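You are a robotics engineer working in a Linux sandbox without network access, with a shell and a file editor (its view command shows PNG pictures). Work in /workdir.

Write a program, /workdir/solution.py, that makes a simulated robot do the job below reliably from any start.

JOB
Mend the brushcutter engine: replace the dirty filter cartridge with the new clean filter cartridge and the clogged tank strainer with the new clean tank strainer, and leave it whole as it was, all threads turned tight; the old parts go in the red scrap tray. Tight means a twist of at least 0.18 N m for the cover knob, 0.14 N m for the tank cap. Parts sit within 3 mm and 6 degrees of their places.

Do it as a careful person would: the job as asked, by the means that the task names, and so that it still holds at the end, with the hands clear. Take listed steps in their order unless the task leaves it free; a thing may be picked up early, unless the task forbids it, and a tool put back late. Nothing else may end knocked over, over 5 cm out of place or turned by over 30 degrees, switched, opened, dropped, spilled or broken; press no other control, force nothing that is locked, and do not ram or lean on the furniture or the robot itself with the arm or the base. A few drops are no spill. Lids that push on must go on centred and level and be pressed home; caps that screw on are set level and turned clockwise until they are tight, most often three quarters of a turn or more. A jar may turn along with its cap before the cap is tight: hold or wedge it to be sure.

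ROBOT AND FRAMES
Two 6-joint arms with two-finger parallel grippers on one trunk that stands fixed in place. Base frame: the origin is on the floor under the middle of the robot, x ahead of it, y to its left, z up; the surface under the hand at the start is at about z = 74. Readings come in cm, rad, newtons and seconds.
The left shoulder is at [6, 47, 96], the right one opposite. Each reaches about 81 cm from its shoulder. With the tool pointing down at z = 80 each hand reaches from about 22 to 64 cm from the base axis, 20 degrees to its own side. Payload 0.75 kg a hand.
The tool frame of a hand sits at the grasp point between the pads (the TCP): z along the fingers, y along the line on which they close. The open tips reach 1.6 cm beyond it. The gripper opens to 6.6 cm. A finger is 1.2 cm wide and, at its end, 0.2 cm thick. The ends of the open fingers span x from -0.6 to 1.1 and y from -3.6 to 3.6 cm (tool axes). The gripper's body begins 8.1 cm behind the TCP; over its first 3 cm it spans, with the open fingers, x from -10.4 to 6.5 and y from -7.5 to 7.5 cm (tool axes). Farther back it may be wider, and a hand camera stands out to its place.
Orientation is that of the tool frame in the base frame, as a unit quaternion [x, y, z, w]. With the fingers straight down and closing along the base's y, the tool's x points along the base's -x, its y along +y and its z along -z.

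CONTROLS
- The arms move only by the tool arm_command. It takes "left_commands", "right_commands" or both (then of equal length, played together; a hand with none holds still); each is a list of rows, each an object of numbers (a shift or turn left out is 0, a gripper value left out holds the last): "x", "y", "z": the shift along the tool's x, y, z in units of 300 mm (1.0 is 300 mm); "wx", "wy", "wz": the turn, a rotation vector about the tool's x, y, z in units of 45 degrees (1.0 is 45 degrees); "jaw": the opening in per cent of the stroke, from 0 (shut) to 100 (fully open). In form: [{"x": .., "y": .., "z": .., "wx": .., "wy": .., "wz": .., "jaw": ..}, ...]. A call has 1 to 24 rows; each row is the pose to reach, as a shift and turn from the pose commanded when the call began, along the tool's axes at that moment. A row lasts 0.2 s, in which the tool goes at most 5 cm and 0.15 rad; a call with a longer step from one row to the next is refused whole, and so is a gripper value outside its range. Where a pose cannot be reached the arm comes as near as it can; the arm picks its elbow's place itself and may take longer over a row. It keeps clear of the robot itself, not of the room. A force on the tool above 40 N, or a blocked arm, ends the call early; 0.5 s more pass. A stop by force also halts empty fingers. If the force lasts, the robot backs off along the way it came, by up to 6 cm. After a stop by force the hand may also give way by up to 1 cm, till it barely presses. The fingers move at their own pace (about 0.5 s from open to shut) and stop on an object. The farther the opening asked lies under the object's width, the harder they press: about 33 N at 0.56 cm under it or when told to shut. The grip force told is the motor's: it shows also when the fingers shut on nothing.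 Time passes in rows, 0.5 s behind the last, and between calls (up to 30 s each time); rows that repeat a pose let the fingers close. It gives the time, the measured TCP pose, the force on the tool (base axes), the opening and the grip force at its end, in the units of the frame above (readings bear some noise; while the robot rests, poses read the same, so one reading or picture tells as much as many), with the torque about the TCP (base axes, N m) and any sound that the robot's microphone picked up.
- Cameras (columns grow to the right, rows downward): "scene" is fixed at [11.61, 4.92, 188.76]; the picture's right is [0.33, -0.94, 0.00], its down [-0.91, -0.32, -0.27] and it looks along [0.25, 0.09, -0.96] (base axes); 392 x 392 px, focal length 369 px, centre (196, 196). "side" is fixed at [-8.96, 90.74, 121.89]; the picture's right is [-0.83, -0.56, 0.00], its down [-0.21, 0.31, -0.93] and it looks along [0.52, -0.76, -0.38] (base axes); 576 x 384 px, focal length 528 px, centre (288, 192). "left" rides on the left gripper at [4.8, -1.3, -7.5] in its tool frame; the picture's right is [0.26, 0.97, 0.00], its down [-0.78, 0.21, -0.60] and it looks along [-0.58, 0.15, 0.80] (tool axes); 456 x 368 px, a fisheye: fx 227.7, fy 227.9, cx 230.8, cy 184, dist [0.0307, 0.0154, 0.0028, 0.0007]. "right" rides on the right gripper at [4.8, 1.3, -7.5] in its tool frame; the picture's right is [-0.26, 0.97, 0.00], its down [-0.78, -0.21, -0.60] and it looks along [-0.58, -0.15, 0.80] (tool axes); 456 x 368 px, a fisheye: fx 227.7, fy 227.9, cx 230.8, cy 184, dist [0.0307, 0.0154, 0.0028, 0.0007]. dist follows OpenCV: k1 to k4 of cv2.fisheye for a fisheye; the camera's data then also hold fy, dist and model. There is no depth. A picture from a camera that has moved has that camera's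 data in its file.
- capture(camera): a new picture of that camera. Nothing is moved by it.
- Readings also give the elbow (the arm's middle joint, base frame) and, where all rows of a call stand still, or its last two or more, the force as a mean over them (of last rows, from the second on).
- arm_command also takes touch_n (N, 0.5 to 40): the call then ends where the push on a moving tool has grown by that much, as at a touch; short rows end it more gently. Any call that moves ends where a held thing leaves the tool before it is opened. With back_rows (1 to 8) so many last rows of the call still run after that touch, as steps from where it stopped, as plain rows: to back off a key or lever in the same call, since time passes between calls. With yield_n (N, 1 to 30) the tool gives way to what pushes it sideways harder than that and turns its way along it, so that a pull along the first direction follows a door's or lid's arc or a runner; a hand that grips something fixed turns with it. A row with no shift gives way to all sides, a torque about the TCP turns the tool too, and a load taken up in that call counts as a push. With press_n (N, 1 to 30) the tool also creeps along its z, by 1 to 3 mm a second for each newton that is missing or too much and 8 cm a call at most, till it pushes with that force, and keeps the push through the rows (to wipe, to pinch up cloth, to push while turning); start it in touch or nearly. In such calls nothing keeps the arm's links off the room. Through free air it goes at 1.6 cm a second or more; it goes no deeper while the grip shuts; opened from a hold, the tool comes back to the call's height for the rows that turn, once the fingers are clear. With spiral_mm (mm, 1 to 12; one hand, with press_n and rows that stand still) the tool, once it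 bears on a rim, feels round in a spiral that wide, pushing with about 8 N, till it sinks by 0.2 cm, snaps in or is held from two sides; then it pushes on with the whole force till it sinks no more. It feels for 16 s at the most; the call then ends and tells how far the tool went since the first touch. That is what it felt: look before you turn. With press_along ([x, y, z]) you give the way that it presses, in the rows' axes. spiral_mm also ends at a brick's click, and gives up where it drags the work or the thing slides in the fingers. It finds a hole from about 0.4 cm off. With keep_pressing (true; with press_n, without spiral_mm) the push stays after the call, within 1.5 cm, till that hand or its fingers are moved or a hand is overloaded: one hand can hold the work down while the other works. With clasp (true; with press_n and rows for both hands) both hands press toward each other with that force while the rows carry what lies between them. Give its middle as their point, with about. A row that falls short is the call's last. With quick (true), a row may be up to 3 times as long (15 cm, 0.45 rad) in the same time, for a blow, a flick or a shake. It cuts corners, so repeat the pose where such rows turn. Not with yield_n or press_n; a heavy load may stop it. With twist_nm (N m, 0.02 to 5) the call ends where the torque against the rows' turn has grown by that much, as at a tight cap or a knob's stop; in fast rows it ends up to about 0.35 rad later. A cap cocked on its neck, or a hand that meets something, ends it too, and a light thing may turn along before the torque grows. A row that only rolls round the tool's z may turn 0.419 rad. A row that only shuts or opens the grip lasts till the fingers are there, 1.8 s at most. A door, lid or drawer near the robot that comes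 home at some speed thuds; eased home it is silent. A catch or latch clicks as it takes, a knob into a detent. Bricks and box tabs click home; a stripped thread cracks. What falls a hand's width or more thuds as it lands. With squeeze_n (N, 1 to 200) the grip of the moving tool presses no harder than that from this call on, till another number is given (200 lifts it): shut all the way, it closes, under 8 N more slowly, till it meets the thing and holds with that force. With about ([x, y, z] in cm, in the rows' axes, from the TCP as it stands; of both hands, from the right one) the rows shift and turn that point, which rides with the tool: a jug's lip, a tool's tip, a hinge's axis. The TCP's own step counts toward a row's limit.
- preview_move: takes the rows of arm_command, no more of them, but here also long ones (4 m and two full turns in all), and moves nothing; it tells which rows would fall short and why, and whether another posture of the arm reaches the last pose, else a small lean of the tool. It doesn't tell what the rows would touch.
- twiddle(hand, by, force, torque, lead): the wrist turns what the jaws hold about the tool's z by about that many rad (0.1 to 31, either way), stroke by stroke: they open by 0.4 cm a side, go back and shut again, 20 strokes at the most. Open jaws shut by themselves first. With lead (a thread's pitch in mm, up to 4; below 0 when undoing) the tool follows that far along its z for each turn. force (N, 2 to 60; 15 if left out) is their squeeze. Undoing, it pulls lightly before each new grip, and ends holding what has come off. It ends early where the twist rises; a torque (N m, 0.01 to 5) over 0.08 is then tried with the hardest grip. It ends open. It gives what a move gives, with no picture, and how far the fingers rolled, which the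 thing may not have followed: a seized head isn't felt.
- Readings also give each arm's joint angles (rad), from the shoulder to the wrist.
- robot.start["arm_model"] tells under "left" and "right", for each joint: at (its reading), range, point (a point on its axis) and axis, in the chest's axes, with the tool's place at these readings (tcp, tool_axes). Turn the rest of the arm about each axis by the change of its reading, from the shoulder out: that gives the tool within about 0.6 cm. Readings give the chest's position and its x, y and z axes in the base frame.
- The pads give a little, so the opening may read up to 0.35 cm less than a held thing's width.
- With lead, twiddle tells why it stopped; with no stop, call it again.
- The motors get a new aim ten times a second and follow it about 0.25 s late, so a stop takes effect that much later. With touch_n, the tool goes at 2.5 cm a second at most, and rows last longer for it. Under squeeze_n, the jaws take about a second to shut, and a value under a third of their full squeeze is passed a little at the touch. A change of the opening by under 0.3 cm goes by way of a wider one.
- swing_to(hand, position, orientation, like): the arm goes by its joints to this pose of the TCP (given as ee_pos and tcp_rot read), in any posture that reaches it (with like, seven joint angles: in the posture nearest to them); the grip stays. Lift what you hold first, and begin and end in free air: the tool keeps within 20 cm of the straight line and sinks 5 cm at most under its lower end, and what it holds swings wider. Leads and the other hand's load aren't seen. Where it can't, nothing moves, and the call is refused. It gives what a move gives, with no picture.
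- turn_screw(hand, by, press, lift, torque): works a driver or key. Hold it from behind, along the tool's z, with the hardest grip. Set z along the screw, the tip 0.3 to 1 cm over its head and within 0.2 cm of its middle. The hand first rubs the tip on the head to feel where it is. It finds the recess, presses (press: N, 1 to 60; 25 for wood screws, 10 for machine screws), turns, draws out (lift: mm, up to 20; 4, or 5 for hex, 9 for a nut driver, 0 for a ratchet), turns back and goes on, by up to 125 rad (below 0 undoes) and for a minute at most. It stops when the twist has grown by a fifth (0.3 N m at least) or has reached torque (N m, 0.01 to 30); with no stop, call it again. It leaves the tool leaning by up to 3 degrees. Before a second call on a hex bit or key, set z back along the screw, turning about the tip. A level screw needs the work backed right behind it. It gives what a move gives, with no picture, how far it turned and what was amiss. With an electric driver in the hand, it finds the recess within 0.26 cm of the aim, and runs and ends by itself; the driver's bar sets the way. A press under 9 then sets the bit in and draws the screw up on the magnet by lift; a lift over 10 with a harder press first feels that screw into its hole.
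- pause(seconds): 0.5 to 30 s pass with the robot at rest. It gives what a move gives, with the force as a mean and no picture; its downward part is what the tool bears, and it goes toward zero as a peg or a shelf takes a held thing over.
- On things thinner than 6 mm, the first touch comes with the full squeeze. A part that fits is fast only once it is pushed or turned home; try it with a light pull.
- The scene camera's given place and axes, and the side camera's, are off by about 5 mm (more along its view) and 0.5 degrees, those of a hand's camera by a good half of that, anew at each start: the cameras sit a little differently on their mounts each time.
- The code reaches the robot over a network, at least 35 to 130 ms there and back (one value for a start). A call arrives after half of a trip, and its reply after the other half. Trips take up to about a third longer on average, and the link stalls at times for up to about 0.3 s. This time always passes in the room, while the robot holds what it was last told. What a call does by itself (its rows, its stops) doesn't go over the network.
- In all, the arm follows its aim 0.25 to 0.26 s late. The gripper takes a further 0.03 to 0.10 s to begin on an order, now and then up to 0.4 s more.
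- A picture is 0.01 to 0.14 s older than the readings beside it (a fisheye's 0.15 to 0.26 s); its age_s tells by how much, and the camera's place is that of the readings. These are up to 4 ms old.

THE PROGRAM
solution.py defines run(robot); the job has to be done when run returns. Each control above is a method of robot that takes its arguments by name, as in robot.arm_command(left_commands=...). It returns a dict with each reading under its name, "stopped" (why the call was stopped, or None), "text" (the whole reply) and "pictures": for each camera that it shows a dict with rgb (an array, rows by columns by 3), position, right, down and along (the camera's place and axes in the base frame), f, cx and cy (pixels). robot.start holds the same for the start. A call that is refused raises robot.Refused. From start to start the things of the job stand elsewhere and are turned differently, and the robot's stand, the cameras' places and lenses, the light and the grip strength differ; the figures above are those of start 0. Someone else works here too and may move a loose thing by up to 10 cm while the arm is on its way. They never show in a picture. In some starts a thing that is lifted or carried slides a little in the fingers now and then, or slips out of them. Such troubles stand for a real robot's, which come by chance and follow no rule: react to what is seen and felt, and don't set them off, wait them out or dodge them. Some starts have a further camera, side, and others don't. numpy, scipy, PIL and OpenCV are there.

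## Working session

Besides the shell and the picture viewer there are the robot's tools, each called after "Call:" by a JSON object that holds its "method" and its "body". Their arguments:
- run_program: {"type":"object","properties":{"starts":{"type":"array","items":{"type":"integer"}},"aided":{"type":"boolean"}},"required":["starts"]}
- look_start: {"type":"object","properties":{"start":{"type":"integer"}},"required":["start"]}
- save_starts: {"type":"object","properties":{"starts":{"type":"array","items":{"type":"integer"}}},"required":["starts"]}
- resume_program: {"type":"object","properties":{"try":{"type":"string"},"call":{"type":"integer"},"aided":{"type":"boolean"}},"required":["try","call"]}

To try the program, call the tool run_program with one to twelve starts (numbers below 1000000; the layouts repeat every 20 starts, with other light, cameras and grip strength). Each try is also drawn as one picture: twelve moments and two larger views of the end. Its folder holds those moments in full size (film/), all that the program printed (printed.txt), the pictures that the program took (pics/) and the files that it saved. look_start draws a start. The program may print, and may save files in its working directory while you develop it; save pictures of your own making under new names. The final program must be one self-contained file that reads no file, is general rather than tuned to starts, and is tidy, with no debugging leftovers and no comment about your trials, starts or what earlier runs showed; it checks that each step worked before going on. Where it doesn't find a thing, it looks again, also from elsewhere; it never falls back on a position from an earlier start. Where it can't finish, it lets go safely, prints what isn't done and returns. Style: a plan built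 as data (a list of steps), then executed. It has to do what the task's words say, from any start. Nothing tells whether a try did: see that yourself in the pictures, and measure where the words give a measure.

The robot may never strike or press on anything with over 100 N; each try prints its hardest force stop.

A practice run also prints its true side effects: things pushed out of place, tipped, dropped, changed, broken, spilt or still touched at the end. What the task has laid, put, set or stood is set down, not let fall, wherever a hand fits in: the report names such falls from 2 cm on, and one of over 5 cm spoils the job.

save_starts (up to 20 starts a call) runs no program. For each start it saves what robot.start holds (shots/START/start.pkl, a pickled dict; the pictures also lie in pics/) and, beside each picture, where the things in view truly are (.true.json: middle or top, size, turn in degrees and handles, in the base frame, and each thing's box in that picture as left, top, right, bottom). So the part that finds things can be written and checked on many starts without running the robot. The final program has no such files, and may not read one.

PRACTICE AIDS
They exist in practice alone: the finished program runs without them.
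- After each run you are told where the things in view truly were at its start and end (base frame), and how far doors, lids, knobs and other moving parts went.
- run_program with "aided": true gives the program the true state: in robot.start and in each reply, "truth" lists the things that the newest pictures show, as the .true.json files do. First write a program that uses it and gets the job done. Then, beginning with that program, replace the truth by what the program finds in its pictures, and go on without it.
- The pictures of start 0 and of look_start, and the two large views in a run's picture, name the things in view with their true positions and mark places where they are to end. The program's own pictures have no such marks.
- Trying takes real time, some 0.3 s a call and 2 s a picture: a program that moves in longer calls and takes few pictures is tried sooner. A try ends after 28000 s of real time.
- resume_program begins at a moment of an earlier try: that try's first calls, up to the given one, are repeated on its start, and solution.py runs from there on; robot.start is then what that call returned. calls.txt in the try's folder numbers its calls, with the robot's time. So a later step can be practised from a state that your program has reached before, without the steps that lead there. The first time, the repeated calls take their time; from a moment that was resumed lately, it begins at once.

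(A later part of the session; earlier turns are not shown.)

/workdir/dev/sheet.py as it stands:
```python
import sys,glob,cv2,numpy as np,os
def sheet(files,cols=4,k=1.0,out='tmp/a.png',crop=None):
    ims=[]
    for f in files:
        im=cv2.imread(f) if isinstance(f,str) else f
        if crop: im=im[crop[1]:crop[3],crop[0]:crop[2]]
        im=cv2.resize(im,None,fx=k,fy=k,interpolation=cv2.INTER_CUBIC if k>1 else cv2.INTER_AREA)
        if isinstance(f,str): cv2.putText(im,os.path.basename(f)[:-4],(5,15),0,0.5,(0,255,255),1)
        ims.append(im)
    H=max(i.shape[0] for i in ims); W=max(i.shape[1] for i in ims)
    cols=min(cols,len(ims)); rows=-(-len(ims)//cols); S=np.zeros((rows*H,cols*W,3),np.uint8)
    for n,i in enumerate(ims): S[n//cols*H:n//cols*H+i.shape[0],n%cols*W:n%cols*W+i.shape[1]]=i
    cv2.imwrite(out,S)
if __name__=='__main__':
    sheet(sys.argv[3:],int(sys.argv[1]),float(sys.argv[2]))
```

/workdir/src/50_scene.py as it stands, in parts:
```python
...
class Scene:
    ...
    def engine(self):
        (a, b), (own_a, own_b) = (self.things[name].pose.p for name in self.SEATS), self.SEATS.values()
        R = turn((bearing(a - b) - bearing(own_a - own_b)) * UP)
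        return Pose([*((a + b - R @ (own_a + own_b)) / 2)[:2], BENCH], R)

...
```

View /workdir/tmp/a.png

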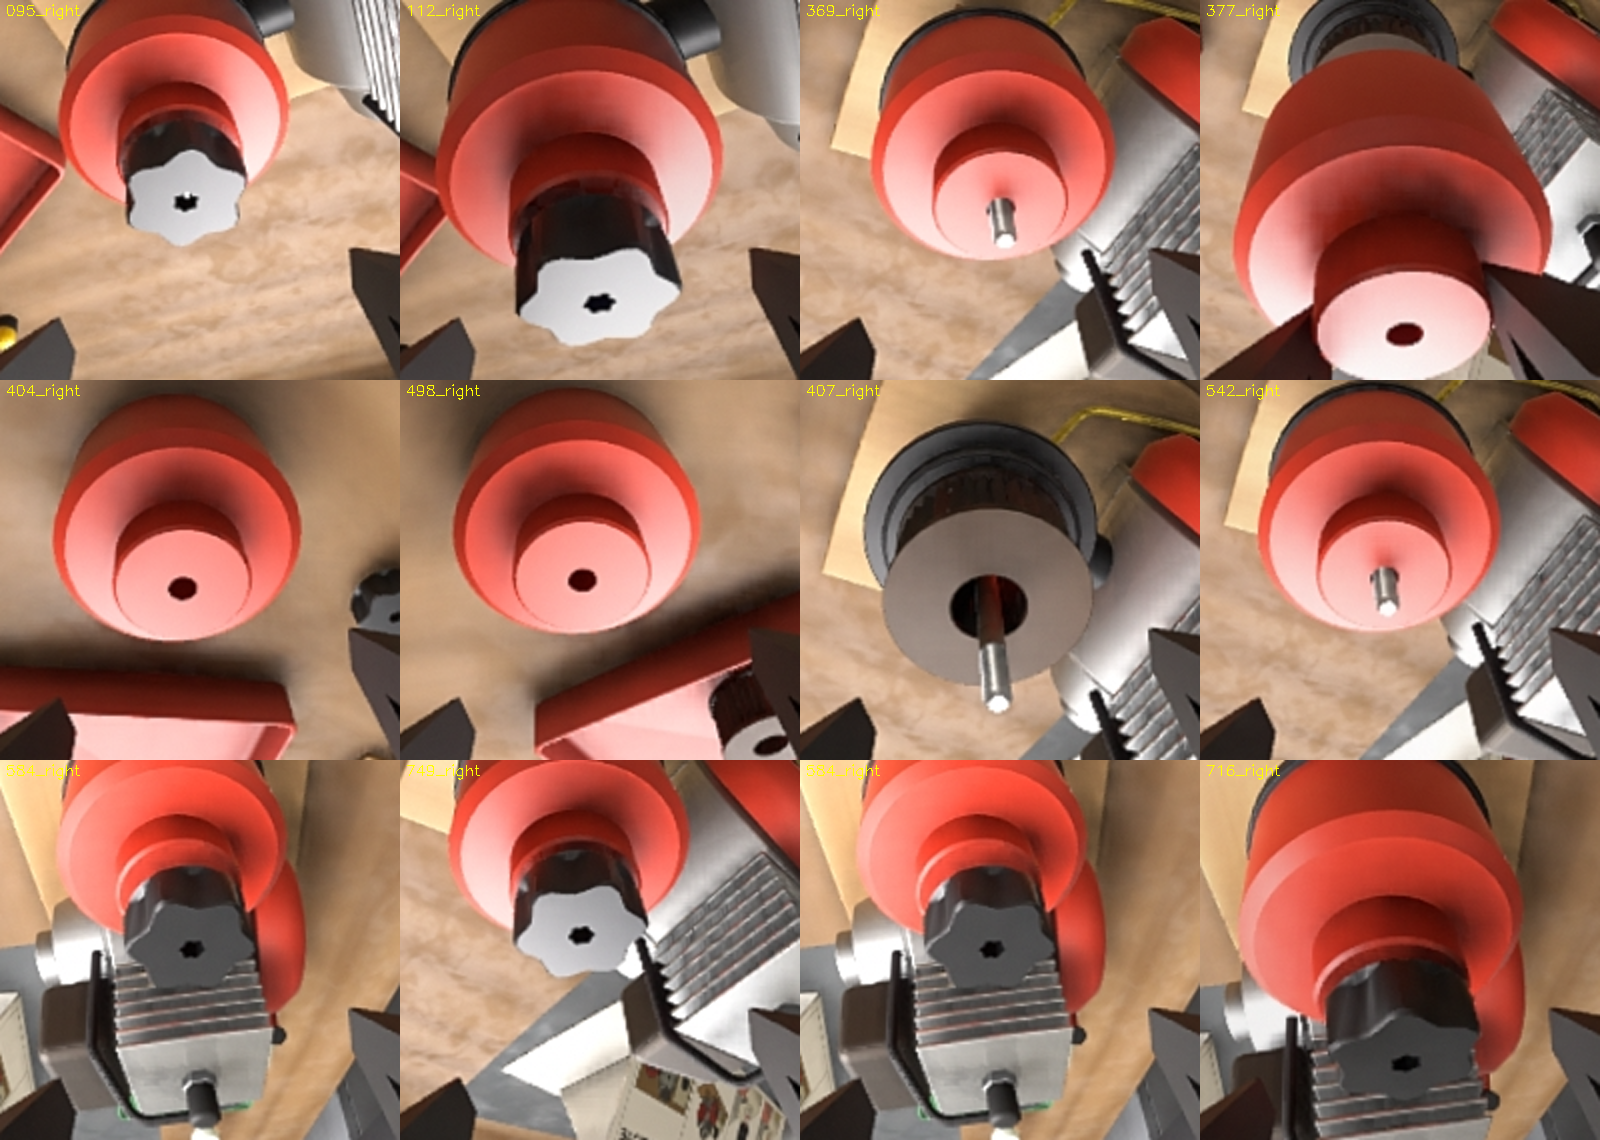

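```bash
cd /workdir && python - <<'E'
import numpy as np
# start: engine(x,y,yaw), cover, cap ; end: engine, cartridge, strainer, cover, knob, cap, dirty, clogged, tray(x,y,yaw)
D={302:((47.2,5.9,-84),(48.2,-4.0),(44.7,16.1),(48.2,-4.0),(48.2,-4.1),(44.6,16.2),(46.2,-21.7),(53.9,-24.5),(50.0,-23.3,-64)),
306:((45.4,7.3,-100),(43.6,-2.6),(45.9,17.8),(43.5,-2.6),(43.6,-2.6),(45.8,17.9),(35.8,-20.3),(42.2,-25.4),(38.7,-22.9,-83)),
307:((33.3,12.5,-98),(31.8,2.6),(33.4,23.1),(31.9,2.6),(31.8,2.6),(33.3,23.1),(38.7,-14.7),(44.5,-20.2),(41.6,-17.5,-90)),
310:((41.7,7.2,-84),(42.9,-2.6),(39.2,17.6),(42.8,-2.6),(42.8,-2.7),(39.1,17.5),(44.6,-19.1),(50.9,-23.8),(47.8,-21.4,-84)),
312:((45.3,11.1,-101),(43.5,1.3),(45.8,21.6),(43.4,1.3),(43.5,1.3),(45.7,21.7),(45.1,-17.1),(51.7,-21.1),(48.3,-19.3,-73)),
315:((48.0,7.8,-95),(47.1,-2.1),(47.5,18.3),(47.1,-2.1),(47.1,-2.2),(47.4,18.4),(40.9,-20.7),(48.4,-22.6),(44.7,-21.8,-60)),
318:((45.9,7.4,-82),(47.3,-2.4),(42.9,17.6),(47.4,-2.4),(47.3,-2.5),(42.9,17.6),(48.2,-27.0),(45.8,-19.6),(47.1,-23.2,-119)),
319:((39.2,6.4,-97),(38.0,-3.4),(39.1,17.0),(37.9,-3.5),(37.9,-3.5),(39.0,17.0),(41.9,-22.5),(48.8,-26.9),(45.2,-24.8,-82))}
def own(f,p):
    a=np.radians(f[2]); R=np.array([[np.cos(a),-np.sin(a)],[np.sin(a),np.cos(a)]]); return (np.array(p)-f[:2])@R
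A,B=np.array([10,0]),np.array([-10.5,-1.5])
for k,(e,ca,st,co,kn,cp,di,cl,t) in D.items():
    print(k,'seat offsets mm',[round(10*float(np.linalg.norm(own(e,p)-s)),1) for p,s in ((ca,A),(st,B),(co,A),(kn,A),(cp,B))],'in tray',own(t,di).round(1),own(t,cl).round(1))
E
cat dev/events.py; python dev/events.py runs/033_start306 runs/033_start315 runs/033_start318
```

```text
302 seat offsets mm [0.6, 1.2, 0.6, 0.7, 0.2] in tray [-3.1 -2.7] [2.8 3. ]
306 seat offsets mm [0.8, 1.8, 1.7, 0.8, 0.5] in tray [-2.9 -2.6] [2.9 3.2]
307 seat offsets mm [1.1, 1.2, 0.1, 1.1, 0.2] in tray [-2.8 -2.9] [2.7 2.9]
310 seat offsets mm [2.1, 1.5, 1.6, 0.7, 0.2] in tray [-2.6 -2.9] [2.7 2.8]
312 seat offsets mm [1.1, 1.0, 0.2, 1.1, 1.3] in tray [-3.  -2.4] [2.7 2.7]
315 seat offsets mm [0.7, 1.2, 0.7, 0.5, 0.2] in tray [-2.9 -2.7] [2.5 2.8]
318 seat offsets mm [1.0, 0.5, 1.5, 0.1, 0.5] in tray [2.8 2.8] [-2.5 -2.9]
319 seat offsets mm [1.3, 1.1, 0.9, 0.9, 0.1] in tray [-2.7 -2.9] [2.6 3.3]
import sys,glob,json,numpy as np
sys.path.insert(0,'dev')
from sheet import sheet
def listing(run):
    fs=sorted((f for f in glob.glob(f'runs/{run}/pics/*.png') if not f.split('/')[-1].startswith('000')),key=lambda f:int(f.split('/')[-1].split('_')[0]))
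    return fs,[json.load(open(f[:-3]+'json')) for f in fs]
def surveys(run):
    fs,js=listing(run)
    num=[int(f.split('/')[-1].split('_')[0]) for f in fs]
    out=[];k=19
    z=[j['position'][2] for j in js]
    while k<len(fs)-15:
        P=np.array([j['position'] for j in js[k:k+16]])
        if (P[:,2]>100).all() and (np.linalg.norm(np.diff(P,axis=0),axis=1)>4).sum()>=14 and 'left' in fs[k] and num[k+15]-num[k]<85:
            out.append(k);k+=18
        else:k+=1
    return fs,out
if __name__=='__main__':
    ims=[]
    for run in sys.argv[1:]:
        fs,ks=surveys(run)
        print(run,[fs[k] for k in ks])
        for k in ks: ims+=fs[k-3:k+1]
    sheet(ims,4,0.7,'tmp/a.png')
runs/033_start306 []
runs/033_start315 []
runs/033_start318 []Traceback (most recent call last):
  File "/workdir/dev/events.py", line 24, in <module>
    sheet(ims,4,0.7,'tmp/a.png')
    ~~~~~^^^^^^^^^^^^^^^^^^^^^^^
  File "/workdir/dev/sheet.py", line 10, in sheet
    H=max(i.shape[0] for i in ims); W=max(i.shape[1] for i in ims)
ValueError: max() iterable argument is empty
```

View /workdir/tmp/a.png

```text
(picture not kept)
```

```bash
cd /workdir && python dev/events.py 033_start306 033_start315 033_start318 030_start280 030_start285 && cp tmp/a.png tmp/events_final.png; grep -H . runs/030_start*/printed.txt runs/033_start*/printed.txt | grep -v Done; for d in runs/030_start* runs/033_start*; do md5sum $d/solution.py; done | cut -c1-32 | sort | uniq -c; md5sum solution.py
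```

```text
033_start306 ['runs/033_start306/pics/854_left.png']
033_start315 ['runs/033_start315/pics/501_left.png']
033_start318 ['runs/033_start318/pics/830_left.png']
030_start280 ['runs/030_start280/pics/852_left.png']
030_start285 ['runs/030_start285/pics/568_left.png']
runs/030_start280/printed.txt:fit tank cap: the tank cap isn't where it was expected
runs/030_start281/printed.txt:take off filter cover: stopped in row 14 (right hand): the held thing left the tool; the commanded pose is now the measured one
runs/030_start281/printed.txt:take off filter cover: stopped in row 11 (right hand): the held thing left the tool; the commanded pose is now the measured one
runs/030_start285/printed.txt:fit filter cover: the filter cover isn't where it was expected
runs/030_start288/printed.txt:fit filter cover: the filter cover doesn't go down
runs/030_start289/printed.txt:fit cover knob: the fingers missed the cover knob
runs/030_start293/printed.txt:take off cover knob: the fingers missed the cover knob
runs/030_start293/printed.txt:fit clean cartridge: the clean cartridge isn't where it was expected
runs/033_start306/printed.txt:fit clean strainer: the clean strainer isn't where it was expected
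runs/033_start315/printed.txt:fit cover knob: the cover knob isn't where it was expected
runs/033_start318/printed.txt:scrap clogged strainer: the clogged strainer isn't where it was expected
     20 6ec7a4b4ea2fd9a3bca91622027b7417
6ec7a4b4ea2fd9a3bca91622027b7417  solution.py
```

View /workdir/tmp/events_final.png

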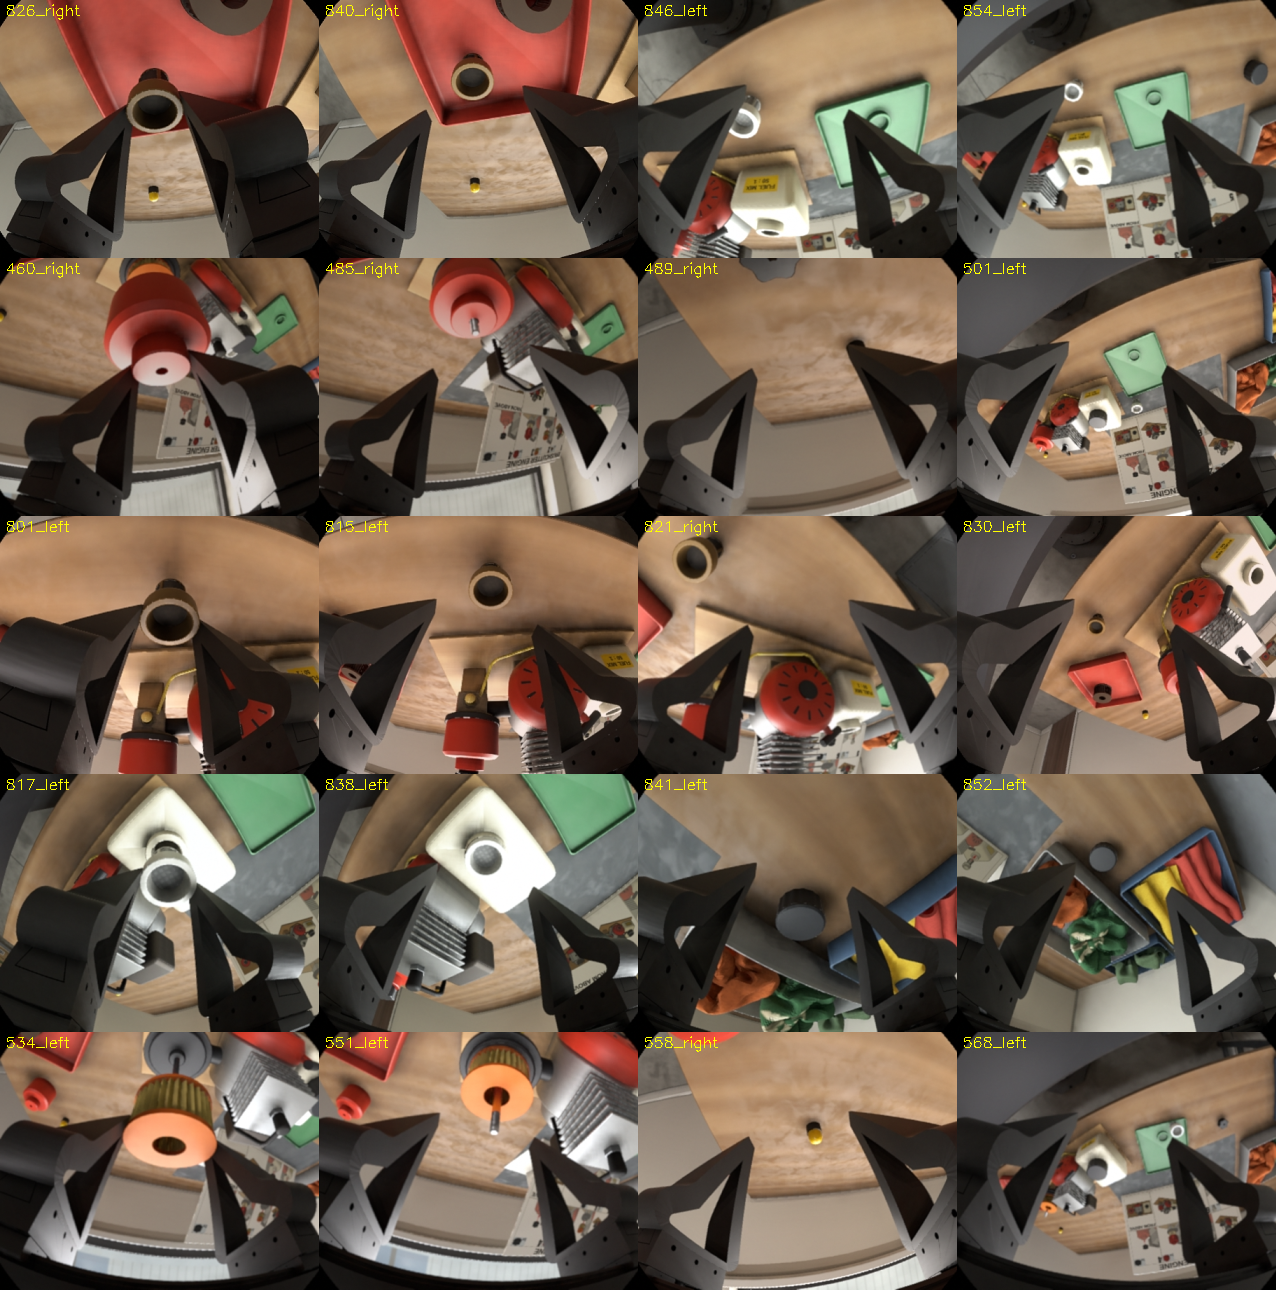

